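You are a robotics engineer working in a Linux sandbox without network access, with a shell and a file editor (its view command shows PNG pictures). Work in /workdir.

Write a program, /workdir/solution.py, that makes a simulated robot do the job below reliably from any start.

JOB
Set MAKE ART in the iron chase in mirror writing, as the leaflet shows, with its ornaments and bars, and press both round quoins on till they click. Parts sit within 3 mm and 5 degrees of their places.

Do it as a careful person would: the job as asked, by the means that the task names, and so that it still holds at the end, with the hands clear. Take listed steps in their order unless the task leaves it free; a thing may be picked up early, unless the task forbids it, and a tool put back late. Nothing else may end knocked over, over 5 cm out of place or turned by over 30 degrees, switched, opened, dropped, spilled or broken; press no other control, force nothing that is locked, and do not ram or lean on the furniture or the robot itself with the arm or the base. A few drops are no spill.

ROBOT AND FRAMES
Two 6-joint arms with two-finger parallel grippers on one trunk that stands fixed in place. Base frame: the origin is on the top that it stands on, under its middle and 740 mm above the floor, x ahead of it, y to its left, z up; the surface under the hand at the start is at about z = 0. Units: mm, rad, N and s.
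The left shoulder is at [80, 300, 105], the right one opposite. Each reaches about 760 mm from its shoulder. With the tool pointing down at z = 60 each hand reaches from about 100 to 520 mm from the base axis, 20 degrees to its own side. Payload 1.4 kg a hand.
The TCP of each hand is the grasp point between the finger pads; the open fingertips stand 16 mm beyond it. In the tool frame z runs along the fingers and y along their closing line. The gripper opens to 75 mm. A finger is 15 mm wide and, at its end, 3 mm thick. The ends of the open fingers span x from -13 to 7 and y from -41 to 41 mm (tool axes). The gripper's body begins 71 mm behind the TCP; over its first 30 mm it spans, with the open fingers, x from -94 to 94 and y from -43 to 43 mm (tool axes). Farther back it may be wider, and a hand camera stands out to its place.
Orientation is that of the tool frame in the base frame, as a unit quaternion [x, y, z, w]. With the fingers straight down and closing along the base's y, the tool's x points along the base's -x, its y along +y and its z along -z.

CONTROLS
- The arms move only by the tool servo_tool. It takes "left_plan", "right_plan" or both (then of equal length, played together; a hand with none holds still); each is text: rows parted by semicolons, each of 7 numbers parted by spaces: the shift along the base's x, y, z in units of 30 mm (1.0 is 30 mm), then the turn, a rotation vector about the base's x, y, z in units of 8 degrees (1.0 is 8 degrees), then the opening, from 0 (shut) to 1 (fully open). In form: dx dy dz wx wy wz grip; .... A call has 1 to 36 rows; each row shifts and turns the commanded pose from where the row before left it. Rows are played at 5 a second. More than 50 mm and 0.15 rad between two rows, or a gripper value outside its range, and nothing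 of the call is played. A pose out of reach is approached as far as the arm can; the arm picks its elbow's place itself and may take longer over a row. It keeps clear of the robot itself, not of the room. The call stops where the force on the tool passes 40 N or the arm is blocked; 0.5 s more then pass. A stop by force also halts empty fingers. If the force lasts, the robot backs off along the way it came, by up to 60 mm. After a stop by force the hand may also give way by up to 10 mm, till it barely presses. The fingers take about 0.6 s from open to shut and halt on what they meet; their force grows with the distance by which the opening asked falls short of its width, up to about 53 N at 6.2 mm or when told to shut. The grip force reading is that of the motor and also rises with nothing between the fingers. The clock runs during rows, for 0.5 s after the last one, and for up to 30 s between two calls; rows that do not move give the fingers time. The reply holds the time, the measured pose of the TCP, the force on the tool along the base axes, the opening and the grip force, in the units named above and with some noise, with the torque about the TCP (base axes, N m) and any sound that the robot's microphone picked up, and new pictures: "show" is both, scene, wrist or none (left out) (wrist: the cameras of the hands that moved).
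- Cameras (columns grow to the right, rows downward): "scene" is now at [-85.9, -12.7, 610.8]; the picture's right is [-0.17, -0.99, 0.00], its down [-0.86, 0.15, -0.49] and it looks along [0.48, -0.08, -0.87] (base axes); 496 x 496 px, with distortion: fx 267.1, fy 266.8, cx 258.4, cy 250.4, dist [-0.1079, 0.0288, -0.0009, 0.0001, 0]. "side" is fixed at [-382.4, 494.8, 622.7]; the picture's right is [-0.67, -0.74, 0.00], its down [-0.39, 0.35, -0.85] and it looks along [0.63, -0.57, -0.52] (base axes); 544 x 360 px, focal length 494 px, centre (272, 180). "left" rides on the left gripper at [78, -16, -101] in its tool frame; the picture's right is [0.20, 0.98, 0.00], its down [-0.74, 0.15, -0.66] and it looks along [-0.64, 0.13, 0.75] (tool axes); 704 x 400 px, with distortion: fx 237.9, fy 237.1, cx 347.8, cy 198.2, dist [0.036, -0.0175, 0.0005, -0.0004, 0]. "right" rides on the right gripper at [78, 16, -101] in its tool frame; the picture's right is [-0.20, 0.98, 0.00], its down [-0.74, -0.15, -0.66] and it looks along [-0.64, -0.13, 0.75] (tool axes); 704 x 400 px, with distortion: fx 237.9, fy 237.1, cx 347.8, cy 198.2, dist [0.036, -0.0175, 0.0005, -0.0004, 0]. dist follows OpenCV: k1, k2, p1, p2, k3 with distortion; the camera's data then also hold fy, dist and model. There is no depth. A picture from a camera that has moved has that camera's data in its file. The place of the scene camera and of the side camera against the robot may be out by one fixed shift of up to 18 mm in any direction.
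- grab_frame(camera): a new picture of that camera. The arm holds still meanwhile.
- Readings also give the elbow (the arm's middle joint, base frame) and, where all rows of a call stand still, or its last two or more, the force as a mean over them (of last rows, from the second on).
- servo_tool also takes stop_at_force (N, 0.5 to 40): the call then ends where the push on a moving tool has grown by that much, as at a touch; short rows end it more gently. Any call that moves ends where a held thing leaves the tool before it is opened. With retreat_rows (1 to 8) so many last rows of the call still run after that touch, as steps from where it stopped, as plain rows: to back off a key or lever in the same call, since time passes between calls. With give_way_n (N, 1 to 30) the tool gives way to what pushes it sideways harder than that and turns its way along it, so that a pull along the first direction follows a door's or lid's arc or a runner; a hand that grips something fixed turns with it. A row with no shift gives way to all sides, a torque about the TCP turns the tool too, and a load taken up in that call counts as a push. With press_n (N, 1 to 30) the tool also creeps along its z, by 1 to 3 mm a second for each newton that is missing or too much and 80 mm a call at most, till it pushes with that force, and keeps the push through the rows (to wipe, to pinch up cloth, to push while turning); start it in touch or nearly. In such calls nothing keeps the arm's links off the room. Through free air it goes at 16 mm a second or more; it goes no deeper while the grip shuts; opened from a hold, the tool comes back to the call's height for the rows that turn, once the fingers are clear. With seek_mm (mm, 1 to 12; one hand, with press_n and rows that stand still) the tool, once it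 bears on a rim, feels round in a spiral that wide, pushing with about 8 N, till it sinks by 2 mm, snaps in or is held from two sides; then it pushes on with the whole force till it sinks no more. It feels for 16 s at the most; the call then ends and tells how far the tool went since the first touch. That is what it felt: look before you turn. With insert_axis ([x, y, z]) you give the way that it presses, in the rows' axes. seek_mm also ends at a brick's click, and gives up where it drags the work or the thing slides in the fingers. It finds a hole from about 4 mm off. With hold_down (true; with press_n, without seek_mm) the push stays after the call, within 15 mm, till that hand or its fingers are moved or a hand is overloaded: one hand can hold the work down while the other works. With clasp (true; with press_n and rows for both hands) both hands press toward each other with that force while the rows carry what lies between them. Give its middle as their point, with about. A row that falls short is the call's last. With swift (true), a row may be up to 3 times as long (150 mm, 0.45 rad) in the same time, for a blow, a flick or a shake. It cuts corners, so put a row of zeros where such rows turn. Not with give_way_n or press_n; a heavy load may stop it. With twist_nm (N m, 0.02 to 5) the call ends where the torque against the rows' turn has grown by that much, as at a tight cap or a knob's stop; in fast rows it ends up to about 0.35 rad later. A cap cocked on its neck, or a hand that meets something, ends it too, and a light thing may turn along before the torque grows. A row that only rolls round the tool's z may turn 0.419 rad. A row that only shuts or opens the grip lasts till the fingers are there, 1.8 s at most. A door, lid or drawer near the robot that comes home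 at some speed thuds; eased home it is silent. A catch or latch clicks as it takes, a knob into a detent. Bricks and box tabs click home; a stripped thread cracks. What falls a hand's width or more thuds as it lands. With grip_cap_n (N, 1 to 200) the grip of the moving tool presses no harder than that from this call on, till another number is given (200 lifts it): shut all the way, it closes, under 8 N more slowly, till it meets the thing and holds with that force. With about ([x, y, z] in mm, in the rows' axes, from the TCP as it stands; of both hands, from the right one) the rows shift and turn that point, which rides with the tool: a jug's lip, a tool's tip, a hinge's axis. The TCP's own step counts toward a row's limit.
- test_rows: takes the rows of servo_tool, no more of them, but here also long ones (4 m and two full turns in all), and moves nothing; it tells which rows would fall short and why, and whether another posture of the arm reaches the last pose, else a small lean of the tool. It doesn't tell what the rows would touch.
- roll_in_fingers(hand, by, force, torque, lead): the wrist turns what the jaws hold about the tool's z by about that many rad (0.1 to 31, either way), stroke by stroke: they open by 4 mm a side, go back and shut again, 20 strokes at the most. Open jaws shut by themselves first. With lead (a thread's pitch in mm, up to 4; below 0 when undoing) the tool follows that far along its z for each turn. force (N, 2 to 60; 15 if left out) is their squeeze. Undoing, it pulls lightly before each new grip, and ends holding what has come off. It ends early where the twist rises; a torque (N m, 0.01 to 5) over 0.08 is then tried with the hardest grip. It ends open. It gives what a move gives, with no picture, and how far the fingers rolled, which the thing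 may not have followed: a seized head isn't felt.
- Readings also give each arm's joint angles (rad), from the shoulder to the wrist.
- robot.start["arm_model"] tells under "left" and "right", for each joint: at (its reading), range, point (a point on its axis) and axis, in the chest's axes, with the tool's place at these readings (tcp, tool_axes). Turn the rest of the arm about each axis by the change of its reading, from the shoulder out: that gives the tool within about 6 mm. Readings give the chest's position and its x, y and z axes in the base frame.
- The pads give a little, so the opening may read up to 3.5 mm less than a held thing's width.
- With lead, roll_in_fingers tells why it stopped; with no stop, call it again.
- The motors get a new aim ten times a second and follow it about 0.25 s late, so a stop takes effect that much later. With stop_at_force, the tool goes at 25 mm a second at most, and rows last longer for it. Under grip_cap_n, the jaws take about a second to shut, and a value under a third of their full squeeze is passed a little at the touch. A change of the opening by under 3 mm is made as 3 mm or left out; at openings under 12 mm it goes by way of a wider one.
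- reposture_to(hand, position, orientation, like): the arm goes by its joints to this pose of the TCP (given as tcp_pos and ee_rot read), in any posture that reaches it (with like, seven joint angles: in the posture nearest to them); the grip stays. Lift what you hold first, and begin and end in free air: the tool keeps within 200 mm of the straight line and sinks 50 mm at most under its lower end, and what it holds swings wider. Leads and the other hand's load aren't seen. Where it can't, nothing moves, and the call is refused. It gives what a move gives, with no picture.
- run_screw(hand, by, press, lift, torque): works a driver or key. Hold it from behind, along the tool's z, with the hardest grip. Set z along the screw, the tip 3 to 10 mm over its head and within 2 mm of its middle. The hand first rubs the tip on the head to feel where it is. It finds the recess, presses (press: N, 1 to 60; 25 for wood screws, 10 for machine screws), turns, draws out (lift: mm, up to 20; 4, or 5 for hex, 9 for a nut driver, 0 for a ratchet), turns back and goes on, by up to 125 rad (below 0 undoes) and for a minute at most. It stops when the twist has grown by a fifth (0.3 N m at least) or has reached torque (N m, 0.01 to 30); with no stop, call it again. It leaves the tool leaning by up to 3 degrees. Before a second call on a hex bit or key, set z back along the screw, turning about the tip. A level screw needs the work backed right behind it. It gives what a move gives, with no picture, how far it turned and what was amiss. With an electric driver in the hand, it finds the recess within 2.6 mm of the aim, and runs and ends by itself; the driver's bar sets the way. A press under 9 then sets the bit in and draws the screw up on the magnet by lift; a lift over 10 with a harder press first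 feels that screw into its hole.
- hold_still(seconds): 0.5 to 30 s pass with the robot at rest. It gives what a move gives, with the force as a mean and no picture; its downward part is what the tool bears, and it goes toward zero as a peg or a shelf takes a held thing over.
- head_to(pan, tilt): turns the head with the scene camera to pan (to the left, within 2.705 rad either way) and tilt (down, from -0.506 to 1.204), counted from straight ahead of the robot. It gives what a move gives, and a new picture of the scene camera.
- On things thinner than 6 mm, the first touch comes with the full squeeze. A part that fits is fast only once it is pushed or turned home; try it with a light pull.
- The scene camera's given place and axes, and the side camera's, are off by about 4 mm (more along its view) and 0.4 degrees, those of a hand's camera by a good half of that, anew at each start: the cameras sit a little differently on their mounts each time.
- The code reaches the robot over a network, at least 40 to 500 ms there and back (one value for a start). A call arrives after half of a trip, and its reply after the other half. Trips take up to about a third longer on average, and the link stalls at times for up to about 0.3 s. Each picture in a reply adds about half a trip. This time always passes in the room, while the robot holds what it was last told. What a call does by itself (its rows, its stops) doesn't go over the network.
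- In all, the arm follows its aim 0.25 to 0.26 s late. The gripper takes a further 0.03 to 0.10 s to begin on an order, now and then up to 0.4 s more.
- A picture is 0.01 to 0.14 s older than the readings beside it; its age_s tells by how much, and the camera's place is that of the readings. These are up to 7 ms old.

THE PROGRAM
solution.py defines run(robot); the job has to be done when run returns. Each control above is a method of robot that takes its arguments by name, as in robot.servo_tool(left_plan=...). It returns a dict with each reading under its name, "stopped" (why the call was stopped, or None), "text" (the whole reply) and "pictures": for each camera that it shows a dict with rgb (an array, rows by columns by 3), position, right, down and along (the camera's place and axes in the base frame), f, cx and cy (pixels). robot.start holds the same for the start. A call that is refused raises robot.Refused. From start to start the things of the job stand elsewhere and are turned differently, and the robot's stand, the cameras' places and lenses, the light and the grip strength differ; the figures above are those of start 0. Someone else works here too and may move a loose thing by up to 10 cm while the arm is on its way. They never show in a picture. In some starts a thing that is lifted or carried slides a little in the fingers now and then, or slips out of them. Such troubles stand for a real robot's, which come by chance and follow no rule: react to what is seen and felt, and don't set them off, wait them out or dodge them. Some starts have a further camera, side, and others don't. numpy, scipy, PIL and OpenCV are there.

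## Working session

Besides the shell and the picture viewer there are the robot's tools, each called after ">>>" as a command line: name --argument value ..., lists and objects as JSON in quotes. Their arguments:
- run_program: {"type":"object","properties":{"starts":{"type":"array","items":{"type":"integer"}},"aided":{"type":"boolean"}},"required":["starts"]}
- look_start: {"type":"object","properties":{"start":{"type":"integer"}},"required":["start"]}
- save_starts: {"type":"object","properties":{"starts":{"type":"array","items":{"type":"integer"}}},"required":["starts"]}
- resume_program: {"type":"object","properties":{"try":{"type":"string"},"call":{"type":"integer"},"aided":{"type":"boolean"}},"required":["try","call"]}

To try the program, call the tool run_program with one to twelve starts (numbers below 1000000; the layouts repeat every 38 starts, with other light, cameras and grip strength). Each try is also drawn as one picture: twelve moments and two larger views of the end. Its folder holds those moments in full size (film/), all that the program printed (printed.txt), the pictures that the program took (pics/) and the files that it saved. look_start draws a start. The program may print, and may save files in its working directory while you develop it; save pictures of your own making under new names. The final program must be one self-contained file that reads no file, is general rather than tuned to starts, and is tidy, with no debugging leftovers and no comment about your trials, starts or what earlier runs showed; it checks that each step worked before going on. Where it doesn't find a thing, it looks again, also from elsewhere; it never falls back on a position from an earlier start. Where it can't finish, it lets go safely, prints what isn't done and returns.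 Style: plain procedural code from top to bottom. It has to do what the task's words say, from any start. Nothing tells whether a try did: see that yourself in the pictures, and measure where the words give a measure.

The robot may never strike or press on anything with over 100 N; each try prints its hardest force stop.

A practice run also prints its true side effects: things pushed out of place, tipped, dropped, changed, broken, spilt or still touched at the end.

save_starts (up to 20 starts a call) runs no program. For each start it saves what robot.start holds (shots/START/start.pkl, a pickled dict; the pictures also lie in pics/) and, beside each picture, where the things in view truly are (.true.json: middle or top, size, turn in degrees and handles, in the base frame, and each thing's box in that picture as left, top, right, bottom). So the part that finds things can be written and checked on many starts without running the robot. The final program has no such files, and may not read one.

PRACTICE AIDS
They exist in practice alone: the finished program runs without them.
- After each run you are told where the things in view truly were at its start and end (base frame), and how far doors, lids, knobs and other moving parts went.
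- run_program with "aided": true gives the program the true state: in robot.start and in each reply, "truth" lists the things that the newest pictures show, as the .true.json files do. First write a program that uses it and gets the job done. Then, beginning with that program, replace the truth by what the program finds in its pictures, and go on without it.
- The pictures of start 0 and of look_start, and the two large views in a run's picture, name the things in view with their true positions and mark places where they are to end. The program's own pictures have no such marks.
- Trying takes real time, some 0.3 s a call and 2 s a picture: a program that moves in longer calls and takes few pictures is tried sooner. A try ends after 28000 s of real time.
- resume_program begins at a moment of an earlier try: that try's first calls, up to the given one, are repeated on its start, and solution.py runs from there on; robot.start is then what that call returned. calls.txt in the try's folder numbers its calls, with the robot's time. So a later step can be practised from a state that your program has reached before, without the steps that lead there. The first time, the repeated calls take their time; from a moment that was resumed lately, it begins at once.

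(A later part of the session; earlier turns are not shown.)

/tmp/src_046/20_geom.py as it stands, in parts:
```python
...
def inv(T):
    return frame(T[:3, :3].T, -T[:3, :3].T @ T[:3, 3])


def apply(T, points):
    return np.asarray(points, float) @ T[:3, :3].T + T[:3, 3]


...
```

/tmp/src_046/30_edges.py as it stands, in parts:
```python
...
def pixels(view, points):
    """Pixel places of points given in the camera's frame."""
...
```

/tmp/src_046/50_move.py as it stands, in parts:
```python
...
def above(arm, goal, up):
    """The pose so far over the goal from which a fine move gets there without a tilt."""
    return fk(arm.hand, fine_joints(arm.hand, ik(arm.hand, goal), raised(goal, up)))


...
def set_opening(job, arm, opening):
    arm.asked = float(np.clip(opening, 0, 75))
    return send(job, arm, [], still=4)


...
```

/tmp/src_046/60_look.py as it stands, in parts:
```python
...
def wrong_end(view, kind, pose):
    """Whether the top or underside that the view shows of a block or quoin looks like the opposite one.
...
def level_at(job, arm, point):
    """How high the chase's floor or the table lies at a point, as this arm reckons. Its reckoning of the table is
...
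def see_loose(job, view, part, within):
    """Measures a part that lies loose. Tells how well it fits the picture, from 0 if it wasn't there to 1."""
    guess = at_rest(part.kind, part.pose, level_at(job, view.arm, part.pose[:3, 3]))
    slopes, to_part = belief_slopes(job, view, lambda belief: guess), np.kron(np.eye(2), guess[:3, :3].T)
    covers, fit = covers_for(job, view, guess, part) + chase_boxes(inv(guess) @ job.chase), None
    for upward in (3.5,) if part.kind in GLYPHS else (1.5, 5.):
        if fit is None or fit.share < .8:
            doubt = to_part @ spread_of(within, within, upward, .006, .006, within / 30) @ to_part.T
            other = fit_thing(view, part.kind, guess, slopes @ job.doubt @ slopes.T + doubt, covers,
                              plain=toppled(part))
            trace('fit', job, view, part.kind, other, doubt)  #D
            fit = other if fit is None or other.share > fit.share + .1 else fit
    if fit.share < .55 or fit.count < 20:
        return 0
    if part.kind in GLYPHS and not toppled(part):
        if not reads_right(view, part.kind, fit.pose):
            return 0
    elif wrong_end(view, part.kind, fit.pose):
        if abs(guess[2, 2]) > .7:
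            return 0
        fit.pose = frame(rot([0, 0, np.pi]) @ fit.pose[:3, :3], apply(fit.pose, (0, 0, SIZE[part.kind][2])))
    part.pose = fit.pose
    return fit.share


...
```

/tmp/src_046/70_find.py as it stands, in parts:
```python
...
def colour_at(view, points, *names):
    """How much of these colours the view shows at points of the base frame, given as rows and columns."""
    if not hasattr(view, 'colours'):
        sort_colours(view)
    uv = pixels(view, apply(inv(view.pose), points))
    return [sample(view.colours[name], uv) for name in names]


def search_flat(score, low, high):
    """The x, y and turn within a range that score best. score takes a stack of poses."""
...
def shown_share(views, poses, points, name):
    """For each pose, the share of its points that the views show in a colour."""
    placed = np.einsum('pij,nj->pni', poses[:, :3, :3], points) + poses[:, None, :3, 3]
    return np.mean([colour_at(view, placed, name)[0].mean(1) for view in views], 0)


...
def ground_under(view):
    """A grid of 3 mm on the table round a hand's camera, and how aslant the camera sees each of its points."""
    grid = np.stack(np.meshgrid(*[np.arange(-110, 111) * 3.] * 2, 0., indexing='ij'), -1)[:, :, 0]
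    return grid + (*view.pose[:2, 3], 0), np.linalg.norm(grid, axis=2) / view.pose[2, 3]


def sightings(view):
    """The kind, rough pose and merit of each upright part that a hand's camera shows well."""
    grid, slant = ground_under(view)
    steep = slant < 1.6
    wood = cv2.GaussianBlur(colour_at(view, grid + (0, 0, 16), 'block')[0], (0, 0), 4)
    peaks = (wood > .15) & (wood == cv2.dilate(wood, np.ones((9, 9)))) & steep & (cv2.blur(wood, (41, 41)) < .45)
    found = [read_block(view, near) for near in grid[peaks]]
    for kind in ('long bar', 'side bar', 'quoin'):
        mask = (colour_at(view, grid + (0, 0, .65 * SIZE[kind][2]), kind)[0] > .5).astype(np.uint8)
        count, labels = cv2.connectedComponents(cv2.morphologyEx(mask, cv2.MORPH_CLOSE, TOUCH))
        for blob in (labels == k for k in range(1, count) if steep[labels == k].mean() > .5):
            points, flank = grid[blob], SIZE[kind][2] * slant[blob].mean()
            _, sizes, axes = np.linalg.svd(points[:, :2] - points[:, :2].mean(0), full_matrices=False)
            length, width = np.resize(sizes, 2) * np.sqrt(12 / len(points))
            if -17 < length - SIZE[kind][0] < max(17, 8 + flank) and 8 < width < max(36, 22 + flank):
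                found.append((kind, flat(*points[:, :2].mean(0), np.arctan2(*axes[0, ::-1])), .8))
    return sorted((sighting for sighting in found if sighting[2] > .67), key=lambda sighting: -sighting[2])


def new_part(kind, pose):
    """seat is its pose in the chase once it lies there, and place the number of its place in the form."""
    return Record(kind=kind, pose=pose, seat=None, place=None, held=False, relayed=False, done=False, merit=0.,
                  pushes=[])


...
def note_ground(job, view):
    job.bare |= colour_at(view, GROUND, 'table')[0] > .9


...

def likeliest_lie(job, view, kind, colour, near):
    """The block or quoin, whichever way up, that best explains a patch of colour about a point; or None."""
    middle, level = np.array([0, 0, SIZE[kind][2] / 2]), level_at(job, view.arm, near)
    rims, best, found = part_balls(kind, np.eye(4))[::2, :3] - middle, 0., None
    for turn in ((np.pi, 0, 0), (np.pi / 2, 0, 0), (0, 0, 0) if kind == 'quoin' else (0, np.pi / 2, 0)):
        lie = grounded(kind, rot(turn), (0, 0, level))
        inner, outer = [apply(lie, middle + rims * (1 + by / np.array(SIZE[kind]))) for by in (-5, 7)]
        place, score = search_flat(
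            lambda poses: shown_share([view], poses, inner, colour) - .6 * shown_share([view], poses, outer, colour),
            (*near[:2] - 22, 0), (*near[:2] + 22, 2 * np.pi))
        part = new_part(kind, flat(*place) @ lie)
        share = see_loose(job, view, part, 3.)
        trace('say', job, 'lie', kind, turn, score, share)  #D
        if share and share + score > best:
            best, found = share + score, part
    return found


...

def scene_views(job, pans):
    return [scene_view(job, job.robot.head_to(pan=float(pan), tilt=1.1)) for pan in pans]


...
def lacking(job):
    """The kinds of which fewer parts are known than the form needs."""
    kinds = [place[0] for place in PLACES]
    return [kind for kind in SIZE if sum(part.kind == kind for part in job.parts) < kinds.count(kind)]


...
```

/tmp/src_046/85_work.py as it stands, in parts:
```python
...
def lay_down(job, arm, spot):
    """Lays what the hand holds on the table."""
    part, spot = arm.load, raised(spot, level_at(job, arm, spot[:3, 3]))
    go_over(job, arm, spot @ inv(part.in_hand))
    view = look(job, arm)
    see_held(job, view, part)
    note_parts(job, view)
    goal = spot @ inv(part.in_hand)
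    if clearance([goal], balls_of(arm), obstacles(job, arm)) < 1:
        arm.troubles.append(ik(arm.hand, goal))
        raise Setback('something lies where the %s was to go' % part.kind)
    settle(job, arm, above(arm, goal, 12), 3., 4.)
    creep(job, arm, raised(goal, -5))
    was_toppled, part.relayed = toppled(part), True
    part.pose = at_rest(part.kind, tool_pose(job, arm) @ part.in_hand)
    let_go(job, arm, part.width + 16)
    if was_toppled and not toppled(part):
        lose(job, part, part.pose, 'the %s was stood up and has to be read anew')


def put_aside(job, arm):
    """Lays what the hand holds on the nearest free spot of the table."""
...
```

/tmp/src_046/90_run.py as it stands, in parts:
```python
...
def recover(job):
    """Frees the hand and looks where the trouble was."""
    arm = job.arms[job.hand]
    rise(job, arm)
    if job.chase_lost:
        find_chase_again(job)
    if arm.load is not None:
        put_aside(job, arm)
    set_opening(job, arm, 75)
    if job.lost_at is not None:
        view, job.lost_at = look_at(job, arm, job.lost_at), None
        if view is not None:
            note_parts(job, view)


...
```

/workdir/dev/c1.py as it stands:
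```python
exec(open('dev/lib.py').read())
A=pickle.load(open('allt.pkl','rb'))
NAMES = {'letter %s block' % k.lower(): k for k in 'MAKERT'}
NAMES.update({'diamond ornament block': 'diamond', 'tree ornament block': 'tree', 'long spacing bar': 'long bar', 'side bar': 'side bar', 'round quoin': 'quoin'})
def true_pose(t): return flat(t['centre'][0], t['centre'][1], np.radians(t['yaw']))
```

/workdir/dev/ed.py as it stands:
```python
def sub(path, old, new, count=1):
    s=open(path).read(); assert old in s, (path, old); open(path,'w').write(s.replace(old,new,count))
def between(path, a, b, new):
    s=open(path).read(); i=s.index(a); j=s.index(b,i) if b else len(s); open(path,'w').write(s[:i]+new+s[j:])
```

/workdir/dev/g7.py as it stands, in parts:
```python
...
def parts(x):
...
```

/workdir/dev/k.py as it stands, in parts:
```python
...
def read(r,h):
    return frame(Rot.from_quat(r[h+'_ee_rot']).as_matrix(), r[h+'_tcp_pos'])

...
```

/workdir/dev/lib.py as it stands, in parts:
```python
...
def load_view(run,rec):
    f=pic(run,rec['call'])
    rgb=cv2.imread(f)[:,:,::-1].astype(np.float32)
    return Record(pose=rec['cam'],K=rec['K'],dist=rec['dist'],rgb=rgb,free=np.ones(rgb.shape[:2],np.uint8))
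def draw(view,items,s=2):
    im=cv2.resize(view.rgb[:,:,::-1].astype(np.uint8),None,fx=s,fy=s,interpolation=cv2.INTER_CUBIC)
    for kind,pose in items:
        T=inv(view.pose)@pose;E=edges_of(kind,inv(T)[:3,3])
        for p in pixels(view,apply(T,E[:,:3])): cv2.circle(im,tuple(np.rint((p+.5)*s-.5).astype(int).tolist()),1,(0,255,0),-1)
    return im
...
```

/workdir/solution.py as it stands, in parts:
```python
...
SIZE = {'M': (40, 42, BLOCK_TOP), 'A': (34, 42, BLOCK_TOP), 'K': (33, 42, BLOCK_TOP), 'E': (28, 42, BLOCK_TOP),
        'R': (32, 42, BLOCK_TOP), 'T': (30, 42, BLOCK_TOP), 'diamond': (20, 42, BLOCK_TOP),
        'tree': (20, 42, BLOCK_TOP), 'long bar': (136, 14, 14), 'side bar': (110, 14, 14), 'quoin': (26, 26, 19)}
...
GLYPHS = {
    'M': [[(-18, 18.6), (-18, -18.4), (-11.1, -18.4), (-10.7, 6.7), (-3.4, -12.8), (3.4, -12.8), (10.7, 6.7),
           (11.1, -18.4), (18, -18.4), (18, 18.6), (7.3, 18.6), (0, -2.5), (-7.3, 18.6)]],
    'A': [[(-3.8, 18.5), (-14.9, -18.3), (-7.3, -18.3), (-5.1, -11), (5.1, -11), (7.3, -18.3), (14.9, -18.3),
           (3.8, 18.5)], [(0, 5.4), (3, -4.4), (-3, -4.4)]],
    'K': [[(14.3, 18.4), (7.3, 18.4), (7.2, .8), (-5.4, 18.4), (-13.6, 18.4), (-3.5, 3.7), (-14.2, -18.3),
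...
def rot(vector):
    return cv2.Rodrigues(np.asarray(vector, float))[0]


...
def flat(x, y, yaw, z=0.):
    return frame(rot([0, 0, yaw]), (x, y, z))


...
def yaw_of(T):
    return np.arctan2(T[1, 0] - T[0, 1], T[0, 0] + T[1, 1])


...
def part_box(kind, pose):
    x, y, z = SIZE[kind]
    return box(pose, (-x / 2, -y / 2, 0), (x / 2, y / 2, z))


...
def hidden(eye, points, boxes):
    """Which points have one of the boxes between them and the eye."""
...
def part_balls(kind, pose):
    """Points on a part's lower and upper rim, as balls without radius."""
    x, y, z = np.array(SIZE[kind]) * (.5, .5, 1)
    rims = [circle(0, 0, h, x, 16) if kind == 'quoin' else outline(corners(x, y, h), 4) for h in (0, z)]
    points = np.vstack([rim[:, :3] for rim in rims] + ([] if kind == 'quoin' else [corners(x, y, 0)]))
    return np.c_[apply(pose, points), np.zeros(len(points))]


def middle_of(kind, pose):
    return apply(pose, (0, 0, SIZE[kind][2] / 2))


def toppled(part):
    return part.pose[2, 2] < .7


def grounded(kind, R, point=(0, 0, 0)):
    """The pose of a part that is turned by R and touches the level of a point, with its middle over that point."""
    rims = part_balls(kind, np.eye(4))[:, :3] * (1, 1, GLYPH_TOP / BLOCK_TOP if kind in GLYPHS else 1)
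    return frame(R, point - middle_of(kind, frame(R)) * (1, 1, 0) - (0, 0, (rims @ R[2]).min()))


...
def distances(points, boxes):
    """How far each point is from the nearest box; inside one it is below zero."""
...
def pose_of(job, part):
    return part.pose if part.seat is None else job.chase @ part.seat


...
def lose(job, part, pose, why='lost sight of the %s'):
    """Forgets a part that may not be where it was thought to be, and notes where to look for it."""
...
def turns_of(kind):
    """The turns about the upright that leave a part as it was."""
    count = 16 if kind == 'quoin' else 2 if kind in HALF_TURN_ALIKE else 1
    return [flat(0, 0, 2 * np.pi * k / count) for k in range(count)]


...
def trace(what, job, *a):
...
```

```bash
cd /workdir && for s in 4 35; do grep -B14 -A22 "SETBACK the quoin slipped" runs/046_start$s/trace.txt | cut -c1-190; echo ======; done; grep -B16 -A3 "SETBACK\|met something" runs/046_start26/trace.txt | tail -5; grep -n "BLOCKED\|UNSETTLED" runs/046_start26/trace.txt
```

```text
[181 330s]  settle 2 2.9 -1.53 True
[182 330s] TEXT test_rows ['every row is in reach']
[183 331s]   send right [ 278.52 -192.27   16.11] lag [ -2.   9.  11. -26.  11.  -2.] F [-0.36, -0.91, 3.34] open 46.2 0.0
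[183 331s]  settle 3 2.8 -1.32 True
[184 331s] TEXT test_rows ['every row is in reach']
[185 333s]   send right [ 278.45 -191.94   16.1 ] lag [ -1.   8.  12. -32.   9.  -2.] F [-2.57, -2.28, 2.76] open 46.2 0.0
[185 333s]  settle 4 2.74 -1.33 True
[186 335s]   send right [ 282.91 -190.58   16.  ] lag [ -3.   7.  11. -17.   0.   1.] F [-0.75, -0.57, 1.85] open 46.2 0.2
[186 335s]  settle 5 2.33 -1.43 True
[187 336s]   send right [ 282.67 -190.75   15.84] lag [ -2.   8.  10. -17.   0.   2.] F [0.1, 0.21, 1.9] open 24.2 55.1
[188 336s] TEXT test_rows ['every row is in reach']
[189 339s] TEXT servo_tool ['stopped in row 9 (right hand): the held thing left the tool; the commanded pose is now the measured one']
[189 339s]   send right [ 284.95 -189.     60.34] lag [0. 0. 0. 0. 0. 0.] F [-2.7, -1.94, -1.25] open 0.0 42.3
[190 340s]   send right [ 285.03 -188.78   60.35] lag [ 0.  1. -0.  2. -1.  3.] F [0.27, 0.24, 0.37] open 0.0 42.7
[190 340s] SETBACK the quoin slipped out of the fingers
[191 342s]   send right [ 285.08 -188.76   60.35] lag [-0.  1. -1.  2. -1.  0.] F [0.45, 0.34, -0.08] open 75.0 0.1
[192 342s] TEXT test_rows ['every row is in reach']
[192 342s]  travel right 1.03 [8, 8, 28, 28] 0
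[193 342s] TEXT test_rows ['every row is in reach']
[194 347s]   send right [ 276.71 -191.73  130.31] lag [-8.  6. -5.  2.  7.  0.] F [-3.48, -0.84, -2.35] open 75.0 0.0
[195 348s]   send right [ 277.01 -191.83  130.  ] lag [-7.  3. -4.  1.  6. -1.] F [-2.43, -0.41, -0.96] open 75.0 0.0
[195 348s]  look #40 right
[195 348s]  fit quoin share 0.58 44 d [-0.49 -0.54  0.17  0.35  0.03 -0.07] sd [  0.41   0.59   1.49   6.32   6.44 100.09] at [ 277.86 -180.72   18.83] -72.91
[195 348s]  fit quoin share 0.58 44 d [-0.34 -0.87  1.21  0.35  0.07 -0.14] sd [  0.4    1.02   2.77   6.34   6.44 100.09] at [ 278.22 -180.71   17.79] -87.28
[195 348s] bore 0.055510283
[195 348s] lie quoin (3.141592653589793, 0, 0) 0.78208005 0
[195 348s]  fit quoin share 0.33 24 d [-0.08 -0.03  1.95 -0.13 -1.84  0.  ] sd [ 0.99  1.57  0.38  6.41 42.67  6.39] at [ 280.96 -188.02   12.97] -147.15
[195 348s]  fit quoin share 0.32 23 d [-0.09 -0.14  1.94 -0.14 -1.88 -0.  ] sd [ 1.55  3.49  0.42  6.41 42.7   6.39] at [ 280.98 -188.02   12.86] -147.15
[195 348s] lie quoin (1.5707963267948966, 0, 0) 0.82373047 0
[195 348s]  fit quoin share 1.0 58 d [-0.64 -0.95 -1.02 -0.35  0.06 -0.39] sd [  0.24   0.62   1.4    6.38   6.46 100.09] at [ 276.45 -181.24   -1.02] -63.74
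[195 348s] bore 0.05736947
[195 348s] lie quoin (0, 0, 0) 0.78208005 1.0
[195 348s]  fit quoin share 1.0 58 d [-0.67  0.17 -0.95  0.15  0.31 -0.32] sd [  0.61   0.3    1.43   6.47   6.37 133.4 ] at [ 276.42 -181.25   -0.95] 39.95
[195 348s] bore 0.059214115
[196 348s] TEXT test_rows ['every row is in reach']
[197 348s] TEXT test_rows ['every row is in reach']
[197 348s]  travel right 0.31 [8, 8, 28, 28] 1
======
[229 426s]  fit quoin share 0.88 51 d [ 0.12 -1.07 -0.14 -0.24 -6.93 -0.08] sd [ 0.81  0.49  1.01  6.39 45.47  7.21] at [ 277.32 -151.32   11.93] 2.0
[229 426s] bore 0.011228323
[229 426s]  settle 0 0.76 15.74 False
[230 427s]   send right [ 277.66 -169.97   39.78] lag [ -1.  -9.  18. -21.   6. -13.] F [3.0, -0.67, 0.31] open 46.0 0.1
[230 427s]  settle 1 1.07 1.85 True
[230 427s]  settle 0 1.07 21.85 True
[231 430s]   send right [ 272.31 -169.26   15.13] lag [ -2.   7.   5. -13.   2.  -3.] F [-2.88, 0.23, 2.81] open 46.0 0.0
[231 430s]  settle 1 5.98 -2.83 True
[232 432s]   send right [ 277.68 -168.55   18.73] lag [ -3. -10.   6. -12.  -9.  -2.] F [1.6, 0.1, -0.99] open 46.0 0.1
[232 432s]  settle 2 0.51 0.81 True
[233 433s]   send right [ 277.8  -168.85   18.47] lag [  0. -10.   5. -12. -10.  -8.] F [0.5, 1.06, -0.16] open 24.4 57.9
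[234 435s] TEXT servo_tool ['stopped in row 9 (right hand): the held thing left the tool; the commanded pose is now the measured one']
[234 435s]   send right [ 278.08 -169.24   60.24] lag [0. 0. 0. 0. 0. 0.] F [-0.65, 0.18, -2.43] open 0.0 45.4
[235 436s]   send right [ 278.03 -169.24   60.12] lag [ 0. -0. -1.  0. -0. -1.] F [-0.15, -0.07, -0.04] open 0.0 44.8
[235 436s] SETBACK the quoin slipped out of the fingers
[236 438s]   send right [ 278.03 -169.24   60.12] lag [ 0. -0. -1.  0. -0. -1.] F [0.54, -0.24, 0.17] open 75.0 0.1
[236 438s]  travel right 6.26 [8, 8, 28, 28] 0
[237 442s]   send right [ 270.48 -173.72  129.38] lag [  4.  10. -13.   9.  -7. -11.] F [-1.49, -1.8, -1.44] open 75.0 0.2
[238 443s]   send right [ 270.48 -173.72  129.48] lag [  4.  10. -11.   8.  -7. -10.] F [-1.37, -1.8, -1.21] open 75.0 0.1
[238 443s]  look #53 right
[238 443s]  fit quoin share 0.56 42 d [-0.96 -0.09  0.26 -0.03 -0.01  0.19] sd [  0.62   0.45   1.44   6.43   6.33 100.09] at [ 274.41 -150.59   18.74] 29.74
[238 443s]  fit quoin share 0.56 42 d [-0.74  0.16  0.98 -0.02 -0.05  0.15] sd [  1.06   0.47   2.63   6.43   6.35 100.09] at [ 274.74 -150.58   18.02] -94.55
[238 443s] bore 0.042753935
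[238 443s] lie quoin (3.141592653589793, 0, 0) 0.8302368 0
[238 443s]  fit quoin share 0.33 16 d [ 0.6  -0.09  1.08  0.05 15.11  0.02] sd [ 1.07  1.54  0.43  6.46 49.59  6.39] at [ 278.03 -157.88   12.91] -146.03
[238 443s]  fit quoin share 0.48 23 d [ 0.31 -0.25 -2.24  0.05 -0.43  0.02] sd [ 1.74  3.55  0.44  6.45 46.24  6.39] at [ 280.08 -160.49   12.75] -146.92
[238 443s] lie quoin (1.5707963267948966, 0, 0) 0.9304199 0
[238 443s]  fit quoin share 1.0 58 d [-2.08  0.59 -0.99  0.15  0.16 -0.47] sd [  0.61   0.27   1.33   6.44   6.36 100.09] at [ 273.29 -151.08   -0.99] 48.1
[238 443s] bore 0.04441285
[238 443s] lie quoin (0, 0, 0) 0.8302368 1.0
[238 443s]  fit tree share 0.98 137 d [ 2.94  1.24 -2.79 -0.06 -0.25 -6.33] sd [0.67 0.39 0.93 5.72 5.8  9.21] at [181.24 -20.63  -2.79] 67.14
[238 443s] reads tree 0.94 0.94
[238 443s]  fit long bar share 0.99 182 d [-1.35 -0.01  1.1   2.01 -1.1   3.86] sd [0.81 0.09 1.04 5.57 5.63 1.72] at [ 341.66 -312.83    1.1 ] -35.98
[238 443s]  fit quoin share 1.0 58 d [-1.26  0.05 -0.79  0.12  0.25 -0.24] sd [  0.64   0.23   1.36   6.44   6.36 133.4 ] at [ 273.22 -151.14   -0.79] 32.66
[238 443s] bore 0.047056437
[239 443s] TEXT test_rows ['every row is in reach']
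[239 443s]  travel right 6.68 [8, 8, 28, 28] 0
======
[354 720s]   send right [ 402.77 -227.63   57.36] lag [ -1.  -9. -10.   2.  -2.   4.] F [-0.95, 1.49, -1.8] open 58.1 0.1
[354 720s] SETBACK the tree was stood up and has to be read anew
[355 721s]   send right [ 402.98 -227.82   57.75] lag [-1. -8. -9.  1. -2.  7.] F [-0.47, 0.71, -1.44] open 74.9 0.0
[355 721s]  travel right 1.86 [8, 8, 28, 28] 0
[356 726s]   send right [ 391.61 -222.95  130.12] lag [  7.   0.   3.  -8. -15.   5.] F [-2.46, -0.92, -1.26] open 74.9 0.2
936:[371 748s] UNSETTLED 5.24 -3.13
```

```bash
cd /workdir && ls runs/046_start11/top_* && cat > dev/u6.py <<'EOF'
exec(open('/workdir/dev/lib.py').read())
run='046_start11'
V=pickle.load(open(f'runs/{run}/views.pkl','rb'))
ims=[]
for c in (38,39,40,41,45,46):
    R=[r for r in V if r['call']==c and np.linalg.norm(r['pose'][:2,3]-(135,78))<30]
    if not R: continue
    v=load_view(run,R[0]); p=pixels(v,apply(inv(v.pose),np.array([135,78,13.])))
    row=[]
    for r in [None]+([R[2],R[4]] if len(R)>4 else [R[0],R[0]]):
        im=draw(v,[] if r is None else [('quoin',r['pose'])],5)
        row.append(cv2.getRectSubPix(im,(300,300),tuple(map(float,p*5))))
    ims.append(np.hstack(row))
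cv2.imwrite('v/a.png',np.vstack(ims))
EOF
python3 dev/u6.py
```

```text
runs/046_start11/top_027.pkl
runs/046_start11/top_028.pkl
runs/046_start11/top_029.pkl
runs/046_start11/top_038.pkl
runs/046_start11/top_039.pkl
runs/046_start11/top_040.pkl
runs/046_start11/top_050.pkl
runs/046_start11/top_051.pkl
runs/046_start11/top_052.pkl
runs/046_start11/top_057.pkl
runs/046_start11/top_058.pkl
runs/046_start11/top_059.pkl
runs/046_start11/top_074.pkl
runs/046_start11/top_075.pkl
runs/046_start11/top_076.pkl
```

View /workdir/v/a.png

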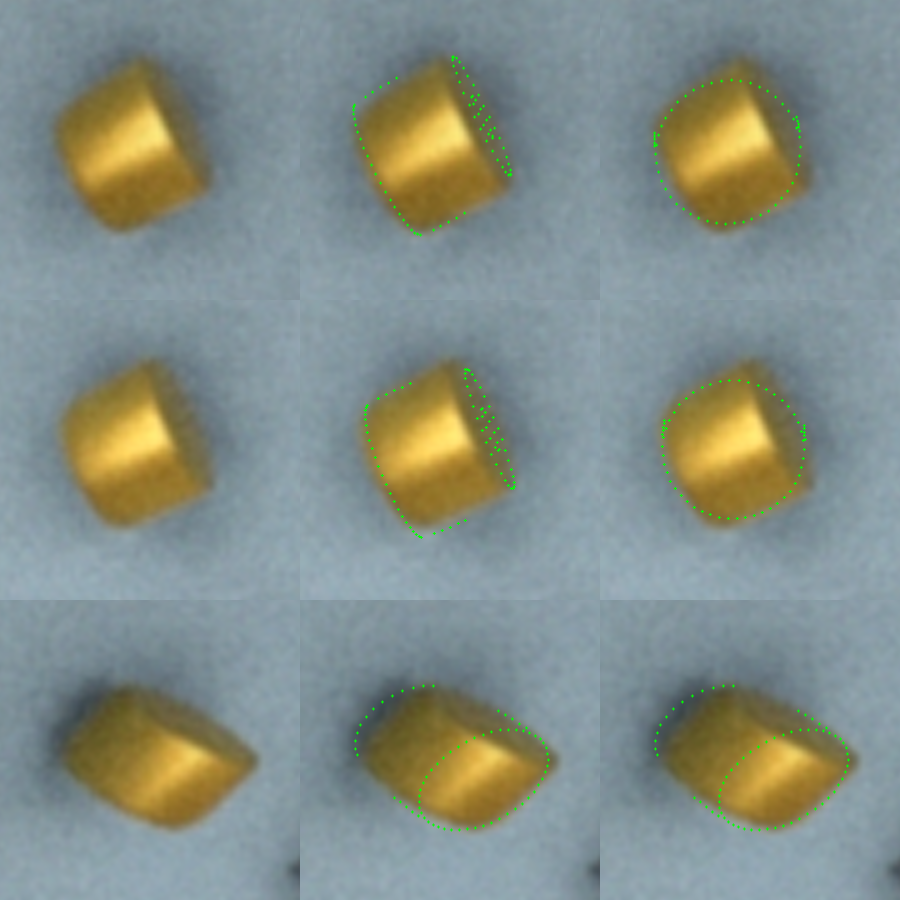

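```bash
cd /workdir && cat > /tmp/e.py <<'EOF'
exec(open('dev/ed.py').read())
between('src/70_find.py','def likeliest_lie(','def scene_views(','''def likeliest_lie(job, view, kind, near):
    """The block or quoin, whichever way up, that best explains a patch of colour about a point; or None."""
    middle, level = np.array([0, 0, SIZE[kind][2] / 2]), level_at(job, view.arm, near)
    colour, third = ('quoin', (0, 0, 0)) if kind == 'quoin' else ('block', (0, np.pi / 2, 0))
    rims, best, found = part_balls(kind, np.eye(4))[::2, :3] - middle, 0., None
    for turn in ((np.pi, 0, 0), (np.pi / 2, 0, 0), third):
        lie = grounded(kind, rot(turn), (0, 0, level))
        inner, outer = [apply(lie, middle + rims * (1 + by / np.array(SIZE[kind]))) for by in (-5, 7)]
        place, score = search_flat(
            lambda poses: shown_share([view], poses, inner, colour) - .6 * shown_share([view], poses, outer, colour),
            (*near[:2] - 22, 0), (*near[:2] + 22, 2 * np.pi))
        for yaw in (0, np.pi) if abs(lie[2, 2]) < .7 else (0,):
            part = new_part(kind, flat(*place) @ flat(0, 0, yaw) @ lie)
            share = see_loose(job, view, part, 3.)
            trace('say', job, 'lie', kind, turn, score, share)  #D
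            if share and share + score / 2 > best:
                best, found = share + score / 2, part
    return found


def note_toppled(job, view, kind):
    """Adds a block that a hand's camera shows on its side or upside down."""
    grid, slant = ground_under(view)
    grid = grid + (0, 0, 12)
    known = [part_box(part.kind, pose_of(job, part)) for part in job.parts if not part.held] + job.furniture
    unknown = (distances(grid, known) > 4) & ~hidden(view.pose[:3, 3], grid.reshape(-1, 3), known).reshape(slant.shape)
    patch = cv2.GaussianBlur(colour_at(view, grid, 'block')[0] * unknown, (0, 0), 4)
    peaks = (patch > .25) & (patch == cv2.dilate(patch, np.ones((13, 13)))) & (slant < 1.3)
    for near in grid[peaks & (cv2.blur(patch, (41, 41)) < .45)][:4]:
        part = likeliest_lie(job, view, kind, near)
        if part is not None and distances(middle_of(kind, part.pose), known) > 5:
            return job.parts.append(part)


def note_parts(job, view, without=None):
    """Adds the loose parts that a hand's camera shows to those that are known. Those of a kind that has been lost
    may lie any way up."""
    note_ground(job, view)
    for kind, pose, merit in sightings(view):
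        known = job.parts
        twins = [part for part in known
                 if not part.held and np.linalg.norm(middle_of(part.kind, pose_of(job, part))[:2] - pose[:2, 3]) < 22]
        settled = any(part is without or part.seat is not None or toppled(part)
                      or part.merit >= merit and part.kind != kind for part in twins)
        if settled or hidden(view.pose[:3, 3], pose[None, :3, 3], job.furniture)[0]:
            continue
        job.parts = [other for other in known if not any(other is twin for twin in twins)]
        if kind == 'quoin' and kind in job.lost_kinds:
            seen = likeliest_lie(job, view, kind, pose[:3, 3])
        else:
            guesses = [new_part(kind, pose @ flat(0, 0, turn)) for turn in ((0, np.pi) if kind in GLYPHS else (0,))]
            seen = next((guess for guess in guesses if see_loose(job, view, guess, 4.)), None)
        if seen is None:
            job.parts = known
            continue
        part = next((twin for twin in twins if twin.kind == kind), seen)
        turn = min(turns_of(kind), key=lambda turn: abs(yaw_of(inv(part.pose) @ seen.pose @ turn)))
        part.pose, part.merit = seen.pose @ turn, max(merit, part.merit)
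        job.parts.append(part)
    for kind in job.lost_kinds.intersection(lacking(job), GLYPHS):
        note_toppled(job, view, kind)


''')
sub('src/70_find.py','''relayed=False, done=False, merit=0.,
                  pushes=[])''','''relayed=False, flipped=False,
                  done=False, merit=0., pushes=[])''')
sub('src/70_find.py','of each upright part that','of each quoin, bar and upright block that')
sub('src/60_look.py','''    elif wrong_end(view, part.kind, fit.pose):
        if abs(guess[2, 2]) > .7:
            return 0
''','''    elif not part.flipped and wrong_end(view, part.kind, fit.pose):
        if abs(guess[2, 2]) > .7:
            return 0
        part.flipped = True
''')
sub('src/85_work.py','''    was_toppled, part.relayed = toppled(part), True
''','''    before, part.relayed = part.pose, True
''')
sub('src/85_work.py','''    if was_toppled and not toppled(part):
        lose(job, part, part.pose, 'the %s was stood up and has to be read anew')''','''    if abs(part.pose[2, 2] - before[2, 2]) > .5:
        lose(job, part, part.pose, 'the %s was turned over and has to be read anew')''')
EOF
python3 /tmp/e.py && ./build.sh final && awk 'length>120{print FILENAME": "FNR}' solution.py; cat > dev/u7.py <<'EOF'
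exec(open('/workdir/dev/c1.py').read())
files=sorted(glob.glob('runs/04[2-6]_*/top_*.pkl'))[int(sys.argv[1])::2]
ok=bad=miss=0
for f in files:
    kind,pose,view,jv,truth=pickle.load(open(f,'rb'))
    job=Record(**jv); job.lost_kinds={kind,'quoin'}
    if hasattr(view,'colours'): del view.colours
    for p in job.parts: p.flipped=False
    job.parts=[p for p in job.parts if p.kind!='quoin' and np.linalg.norm(p.pose[:2,3]-pose[:2,3])>5]
    old=list(job.parts); t0=time.time()
    note_parts(job,view)
    new=[p for p in job.parts if not any(p is o for o in old) and p.kind in (kind,'quoin')]
    out=[]
    for p in new:
        m=middle_of(p.kind,p.pose)
        T=[t for t in truth if NAMES.get(t['name'])==p.kind]
        t=min(T,key=lambda t:np.linalg.norm(t['centre'][:2]-m[:2]),default=None)
        if t is None: out.append('%s?'%p.kind); continue
        good=abs(np.cos(np.radians(t['tilt']))-p.pose[2,2])<.5 and np.linalg.norm(t['centre'][:2]-m[:2])<30
        ok+=good;bad+=not good
        if not good: out.append('%s up %.1f true tilt %s d %.0f slant %.2f'%(p.kind,p.pose[2,2],t['tilt'],np.linalg.norm(t['centre'][:2]-m[:2]),np.linalg.norm(view.pose[:3,3]-m)/view.pose[2,3]))
    if not any(np.linalg.norm(middle_of(p.kind,p.pose)[:2]-middle_of(kind,pose)[:2])<30 for p in new): miss+=1; out.append('MISS %s %.0f'%(kind,pose[2,2]))
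    if out: print(f,out,'%.1fs'%(time.time()-t0),flush=True)
print(len(files),'ok',ok,'bad',bad,'miss',miss)
EOF
export OMP_NUM_THREADS=1 OPENBLAS_NUM_THREADS=1; (timeout 560 python3 dev/u7.py 0 > /tmp/f1.txt 2>&1 & timeout 560 python3 dev/u7.py 1 > /tmp/f2.txt 2>&1; wait); cat /tmp/f1.txt /tmp/f2.txt
```

```text
runs/044_start11/top_029.pkl ['MISS quoin 0'] 1.5s
runs/044_start16/top_029.pkl ['MISS quoin 0'] 1.8s
runs/044_start16/top_078.pkl ['MISS R 0'] 2.4s
runs/044_start3/top_027.pkl ['quoin up 1.0 true tilt 84 d 6 slant 1.02'] 1.3s
runs/046_start11/top_050.pkl ['quoin up 1.0 true tilt 84 d 11 slant 1.08'] 2.4s
runs/046_start22/top_026.pkl ['quoin up 1.0 true tilt 90 d 17 slant 1.01'] 0.8s
runs/046_start22/top_047.pkl ['MISS quoin 0'] 1.1s
runs/046_start22/top_095.pkl ['quoin up 0.0 true tilt 0 d 26 slant 1.44'] 2.6s
runs/046_start26/top_027.pkl ['MISS quoin 0'] 1.7s
runs/046_start26/top_035.pkl ['quoin up -0.0 true tilt 180 d 17 slant 1.30'] 0.9s
runs/046_start26/top_051.pkl ['MISS quoin 0'] 1.1s
runs/046_start3/top_026.pkl ['quoin up 1.0 true tilt 84 d 10 slant 1.03'] 1.5s
runs/046_start3/top_028.pkl ['quoin up -0.0 true tilt 0 d 19 slant 1.55'] 1.5s
runs/046_start3/top_038.pkl ['quoin up 1.0 true tilt 84 d 10 slant 1.11'] 1.6s
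77 ok 99 bad 8 miss 6
runs/044_start11/top_042.pkl ['MISS quoin 0'] 1.3s
runs/044_start16/top_030.pkl ['quoin up 1.0 true tilt 84 d 6 slant 1.06'] 1.6s
runs/044_start16/top_050.pkl ['quoin up 1.0 true tilt 84 d 7 slant 1.02'] 1.3s
runs/044_start16/top_077.pkl ['quoin up 0.0 true tilt 0 d 5 slant 1.66'] 2.4s
runs/044_start16/top_079.pkl ['R up -1.0 true tilt 90 d 8 slant 1.38'] 2.6s
runs/044_start30/top_026.pkl ['MISS quoin 0'] 1.2s
runs/044_start30/top_052.pkl ['quoin up 1.0 true tilt 90 d 6 slant 1.01'] 1.2s
runs/046_start11/top_028.pkl ['quoin up 1.0 true tilt 84 d 11 slant 1.32'] 1.4s
runs/046_start11/top_038.pkl ['MISS quoin 0'] 1.6s
runs/046_start11/top_059.pkl ['quoin up 1.0 true tilt 84 d 11 slant 1.26'] 1.8s
runs/046_start22/top_027.pkl ['MISS quoin 0'] 0.8s
runs/046_start26/top_028.pkl ['MISS quoin 0'] 1.7s
runs/046_start26/top_052.pkl ['quoin up 1.0 true tilt 90 d 7 slant 1.02'] 1.0s
runs/046_start3/top_039.pkl ['MISS quoin 0'] 0.8s
runs/046_start3/top_050.pkl ['tree up -1.0 true tilt 90 d 8 slant 1.02'] 1.9s
runs/046_start35/top_028.pkl ['MISS quoin 0'] 1.4s
runs/046_start35/top_049.pkl ['quoin up 1.0 true tilt 84 d 6 slant 1.02'] 1.4s
runs/046_start4/top_046.pkl ['MISS quoin 0'] 0.9s
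76 ok 90 bad 10 miss 8
```

```bash
cd /workdir && cat > dev/u8.py <<'EOF'
exec(open('/workdir/dev/c1.py').read())
names=sys.argv[1:]
ims=[]
LOG=[]
def trace(what,job,*a):
    if what=='fit': LOG.append(a[2])
    if what=='say' and a[0]=='lie': LOG.append(a)
for n in names:
    f='runs/%s_start%s/top_%s.pkl'%tuple(n.split('/'))
    kind,pose,view,jv,truth=pickle.load(open(f,'rb'))
    job=Record(**jv); job.lost_kinds={kind,'quoin'}
    if hasattr(view,'colours'): del view.colours
    job.parts=[p for p in job.parts if p.kind!='quoin']
    t=min([t for t in truth if 'quoin' in t['name'] and t['tilt']>20] or [t for t in truth if 'quoin' in t['name']],key=lambda t:np.linalg.norm(t['centre'][:2]-pose[:2,3]))
    S=[s for s in sightings(view) if s[0]=='quoin' and np.linalg.norm(s[1][:2,3]-t['centre'][:2])<40]
    near=S[0][1][:3,3] if S else np.r_[t['centre'][:2],0]
    LOG.clear(); likeliest_lie(job,view,'quoin',near)
    fits=[];cur=[]
    for x in LOG:
        if isinstance(x,tuple): fits.append((max(cur,key=lambda f:f.share),x[3],x[4])); cur=[]
        else: cur.append(x)
    side=max(fits[1:3],key=lambda f:f[0].share)
    p=pixels(view,apply(inv(view.pose),near+(0,0,12)))
    row=[]
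    for fit in (None,side,fits[3]):
        im=draw(view,[] if fit is None else [('quoin',fit[0].pose)],4)
        im=cv2.getRectSubPix(im,(200,200),tuple(map(float,p*4)))
        cv2.putText(im,'%s %d'%(n,len(S)) if fit is None else '%.2f c%.2f r%.2f'%(fit[0].share,fit[1],fit[2]),(2,14),0,.5,(0,0,255),1)
        row.append(im)
    ims.append(np.hstack(row))
if len(ims)%2: ims.append(ims[0]*0)
cv2.imwrite('v/a.png',np.vstack([np.hstack(ims[i:i+2]) for i in range(0,len(ims),2)]))
EOF
python3 dev/u8.py 044/3/027 046/22/026 046/3/026 046/3/038 044/16/030 044/30/052 046/11/028 044/11/029 046/22/047 046/26/027 046/11/038 046/4/046
```

```text
(no output)
```

View /workdir/v/a.png

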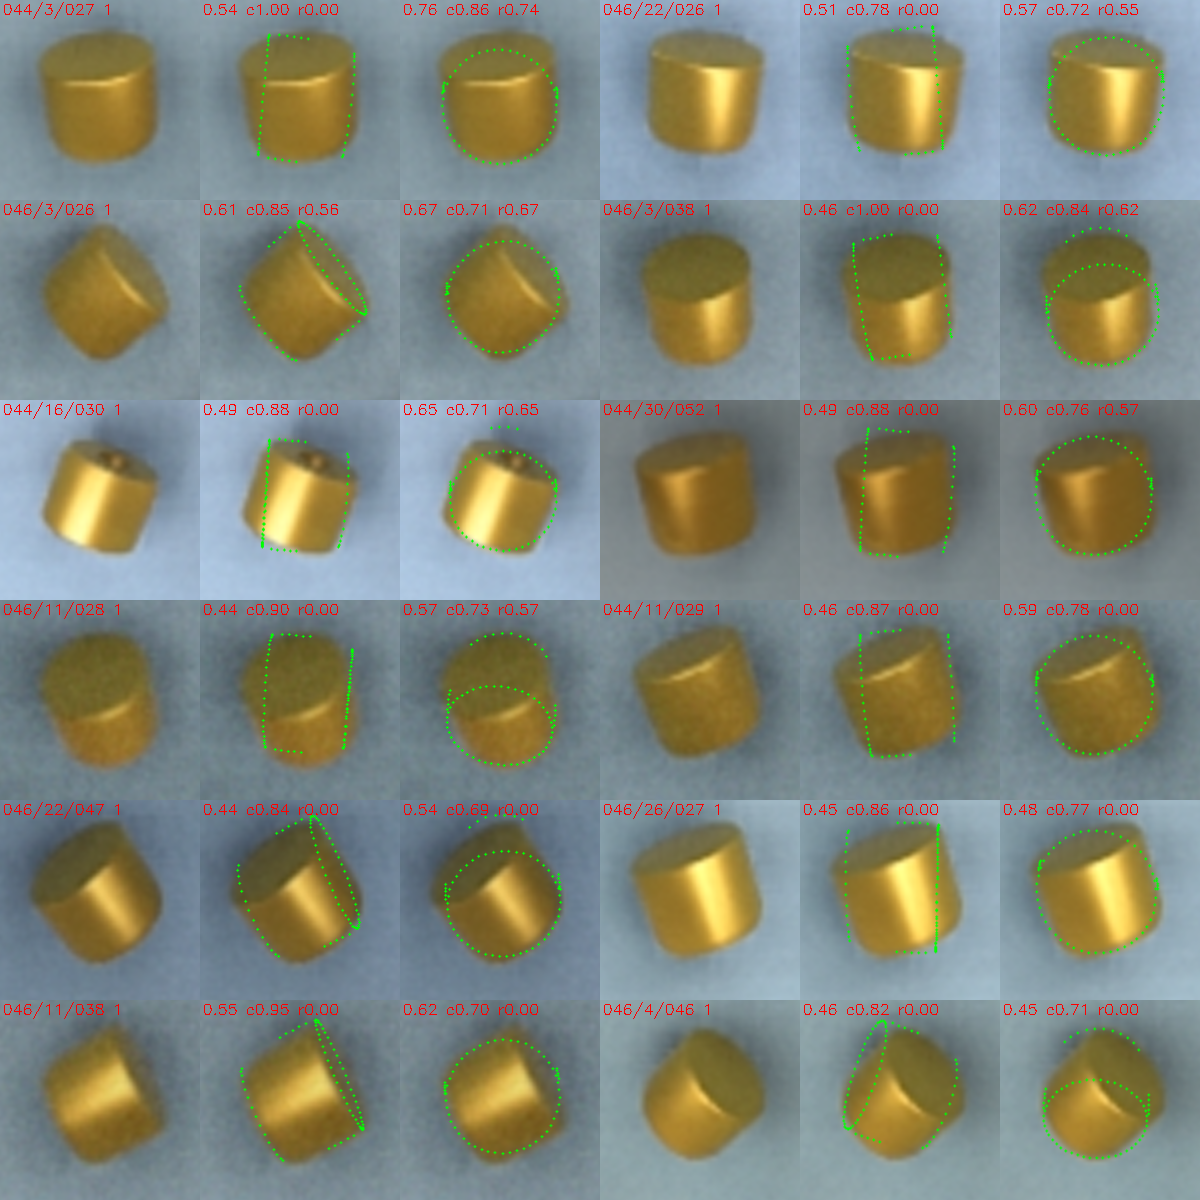

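```bash
cd /workdir && cat > /tmp/e.py <<'EOF'
exec(open('dev/ed.py').read())
sub('src/70_find.py',"for yaw in (0, np.pi) if abs(lie[2, 2]) < .7 else (0,):","for yaw in np.arange(12 if kind == 'quoin' and abs(lie[2, 2]) < .7 else 1) * np.pi / 6:")
EOF
python3 /tmp/e.py; cat > dev/u9.py <<'EOF'
exec(open('/workdir/dev/c1.py').read())
files=sorted(glob.glob('runs/04[2-6]_*/top_*.pkl'))[int(sys.argv[1])::2]
LOG=[];OUT=[]
def trace(what,job,*a):
    if what=='say' and a[0]=='lie': LOG.append(a[3:])
for f in files:
    kind,pose,view,jv,truth=pickle.load(open(f,'rb'))
    job=Record(**jv)
    if hasattr(view,'colours'): del view.colours
    job.parts=[p for p in job.parts if p.kind!='quoin']
    for k,P,m in sightings(view):
        if k!='quoin': continue
        T=[t for t in truth if 'quoin' in t['name'] and np.linalg.norm(t['centre'][:2]-P[:2,3])<35]
        if not T: continue
        LOG.clear(); p=likeliest_lie(job,view,'quoin',P[:3,3])
        OUT.append((f,T[0]['tilt'],np.linalg.norm(view.pose[:3,3]-P[:3,3])/view.pose[2,3],LOG[0],max(LOG[1:13],key=lambda x:x[1]),LOG[13]))
pickle.dump(OUT,open('/tmp/q%s.pkl'%sys.argv[1],'wb'))
EOF
export OMP_NUM_THREADS=1 OPENBLAS_NUM_THREADS=1; (timeout 560 python3 dev/u9.py 0 & timeout 560 python3 dev/u9.py 1; wait); python3 - <<'EOF'
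import pickle
O=pickle.load(open('/tmp/q0.pkl','rb'))+pickle.load(open('/tmp/q1.pkl','rb'))
for name,sel in (('up',lambda t:t<20),('side',lambda t:60<t<120),('down',lambda t:t>150)):
    R=sorted([o for o in O if sel(o[1])],key=lambda o:o[2])
    print(name,len(R)); print('; '.join('%.2f: d%.0f s%.0f u%.0f'%(o[2],100*o[3][1],100*o[4][1],100*o[5][1]) for o in R))
EOF
```

```text
up 66
1.00: d0 s0 u90; 1.01: d0 s62 u100; 1.02: d0 s62 u100; 1.04: d0 s0 u94; 1.07: d0 s0 u90; 1.08: d0 s0 u89; 1.09: d0 s0 u95; 1.10: d0 s0 u83; 1.12: d0 s65 u94; 1.12: d0 s68 u95; 1.15: d0 s64 u97; 1.16: d0 s61 u97; 1.16: d0 s56 u92; 1.19: d0 s66 u94; 1.19: d0 s65 u94; 1.19: d0 s69 u97; 1.21: d0 s56 u94; 1.21: d0 s71 u96; 1.23: d0 s60 u94; 1.24: d0 s65 u100; 1.25: d0 s68 u93; 1.25: d0 s75 u93; 1.25: d0 s66 u96; 1.28: d0 s70 u94; 1.34: d0 s70 u97; 1.34: d0 s73 u97; 1.36: d0 s79 u97; 1.36: d0 s67 u96; 1.38: d0 s75 u96; 1.38: d0 s67 u97; 1.39: d0 s0 u81; 1.40: d0 s74 u100; 1.40: d0 s58 u93; 1.43: d0 s62 u88; 1.43: d0 s61 u96; 1.43: d0 s74 u99; 1.44: d0 s61 u87; 1.44: d0 s78 u100; 1.46: d0 s61 u0; 1.47: d0 s93 u0; 1.48: d0 s74 u99; 1.48: d0 s60 u90; 1.49: d0 s77 u100; 1.51: d73 s75 u90; 1.54: d0 s70 u100; 1.57: d0 s55 u76; 1.59: d0 s64 u94; 1.59: d0 s70 u100; 1.60: d0 s73 u83; 1.60: d0 s68 u76; 1.62: d0 s74 u92; 1.63: d0 s71 u97; 1.63: d0 s68 u96; 1.66: d0 s61 u77; 1.67: d0 s78 u99; 1.68: d0 s69 u96; 1.68: d0 s73 u96; 1.70: d0 s59 u83; 1.71: d0 s65 u94; 1.73: d0 s71 u75; 1.74: d0 s58 u96; 1.75: d0 s71 u82; 1.75: d0 s74 u100; 1.83: d0 s80 u98; 1.86: d0 s75 u90; 1.88: d0 s74 u82
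side 60
1.05: d0 s0 u0; 1.05: d0 s88 u0; 1.05: d0 s74 u55; 1.05: d0 s71 u57; 1.05: d0 s82 u0; 1.05: d0 s72 u57; 1.05: d0 s74 u69; 1.05: d0 s68 u72; 1.05: d0 s87 u0; 1.06: d0 s71 u0; 1.06: d0 s71 u0; 1.06: d0 s65 u55; 1.06: d0 s82 u0; 1.06: d0 s85 u62; 1.06: d0 s67 u74; 1.06: d0 s57 u0; 1.06: d0 s78 u0; 1.06: d0 s81 u0; 1.06: d0 s79 u0; 1.06: d0 s58 u55; 1.07: d0 s62 u67; 1.07: d0 s83 u0; 1.07: d0 s67 u0; 1.07: d0 s81 u0; 1.07: d0 s64 u0; 1.07: d0 s87 u0; 1.08: d58 s90 u55; 1.08: d0 s69 u0; 1.08: d0 s79 u0; 1.08: d0 s79 u0; 1.08: d0 s84 u0; 1.08: d0 s68 u0; 1.08: d0 s74 u0; 1.09: d0 s77 u0; 1.09: d0 s76 u0; 1.09: d0 s79 u67; 1.09: d0 s73 u0; 1.09: d0 s60 u65; 1.10: d0 s86 u0; 1.12: d0 s74 u62; 1.12: d0 s63 u57; 1.14: d0 s81 u0; 1.15: d0 s61 u62; 1.15: d0 s70 u0; 1.17: d0 s61 u0; 1.17: d0 s84 u0; 1.18: d0 s79 u0; 1.18: d0 s82 u0; 1.21: d0 s68 u0; 1.28: d70 s77 u75; 1.33: d0 s90 u61; 1.33: d0 s64 u0; 1.34: d0 s66 u0; 1.34: d0 s66 u0; 1.35: d0 s79 u57; 1.37: d0 s88 u55; 1.39: d0 s68 u0; 1.40: d0 s69 u57; 1.42: d0 s62 u0; 1.44: d0 s78 u72
down 21
1.06: d89 s0 u0; 1.06: d72 s0 u0; 1.06: d88 s0 u0; 1.06: d71 s56 u0; 1.07: d79 s56 u0; 1.07: d85 s0 u0; 1.07: d83 s0 u0; 1.07: d68 s56 u0; 1.07: d76 s0 u0; 1.07: d92 s0 u0; 1.07: d93 s0 u0; 1.07: d92 s60 u0; 1.07: d78 s58 u0; 1.08: d83 s0 u0; 1.17: d77 s0 u0; 1.18: d79 s0 u0; 1.35: d62 s59 u0; 1.36: d77 s65 u0; 1.38: d96 s77 u0; 1.38: d88 s82 u0; 1.38: d92 s79 u0
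```

```bash
cd /workdir && cat > /tmp/e.py <<'EOF'
exec(open('dev/ed.py').read())
sub('src/70_find.py','''    """The block or quoin, whichever way up, that best explains a patch of colour about a point; or None."""
''','''    """The block or quoin, whichever way up, that best explains a patch of colour about a point; or None.
    That can only be told from well above."""
    if np.linalg.norm(view.pose[:2, 3] - near[:2]) > .95 * view.pose[2, 3]:
        return None
''')
sub('src/90_run.py','''    if arm.load is not None:
        put_aside(job, arm)
    set_opening(job, arm, 75)
''','''    if arm.load is not None:
        part = arm.load
        put_aside(job, arm)
        lose(job, part, part.pose, 'the %s was laid aside and has to be read anew')
    set_opening(job, arm, 75)
''')
EOF
python3 /tmp/e.py;export OMP_NUM_THREADS=1 OPENBLAS_NUM_THREADS=1; (timeout 560 python3 dev/u7.py 0 > /tmp/f1.txt 2>&1 & timeout 560 python3 dev/u7.py 1 > /tmp/f2.txt 2>&1; wait); cat /tmp/f1.txt /tmp/f2.txt
```

```text
runs/044_start16/top_078.pkl ['MISS R 0'] 0.8s
runs/044_start3/top_027.pkl ['quoin up 1.0 true tilt 84 d 6 slant 1.02'] 2.4s
runs/046_start11/top_029.pkl ['MISS quoin 0'] 2.1s
runs/046_start11/top_074.pkl ['MISS R 0'] 0.3s
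runs/046_start26/top_035.pkl ['quoin up 0.0 true tilt 180 d 16 slant 1.30'] 2.0s
runs/046_start35/top_035.pkl ['MISS quoin -1'] 0.4s
runs/046_start4/top_027.pkl ['MISS quoin 0'] 0.4s
runs/046_start4/top_045.pkl ['MISS quoin 0'] 0.4s
77 ok 88 bad 2 miss 6
runs/044_start11/top_044.pkl ['MISS quoin 0'] 0.2s
runs/044_start16/top_079.pkl ['MISS R 0'] 0.4s
runs/044_start30/top_026.pkl ['MISS quoin 0'] 2.5s
runs/046_start11/top_059.pkl ['quoin up 1.0 true tilt 84 d 11 slant 1.26'] 2.5s
runs/046_start11/top_075.pkl ['MISS R 0'] 0.4s
runs/046_start3/top_050.pkl ['tree up -1.0 true tilt 90 d 8 slant 1.02'] 3.0s
runs/046_start35/top_034.pkl ['MISS quoin -1'] 0.2s
76 ok 82 bad 2 miss 5
```

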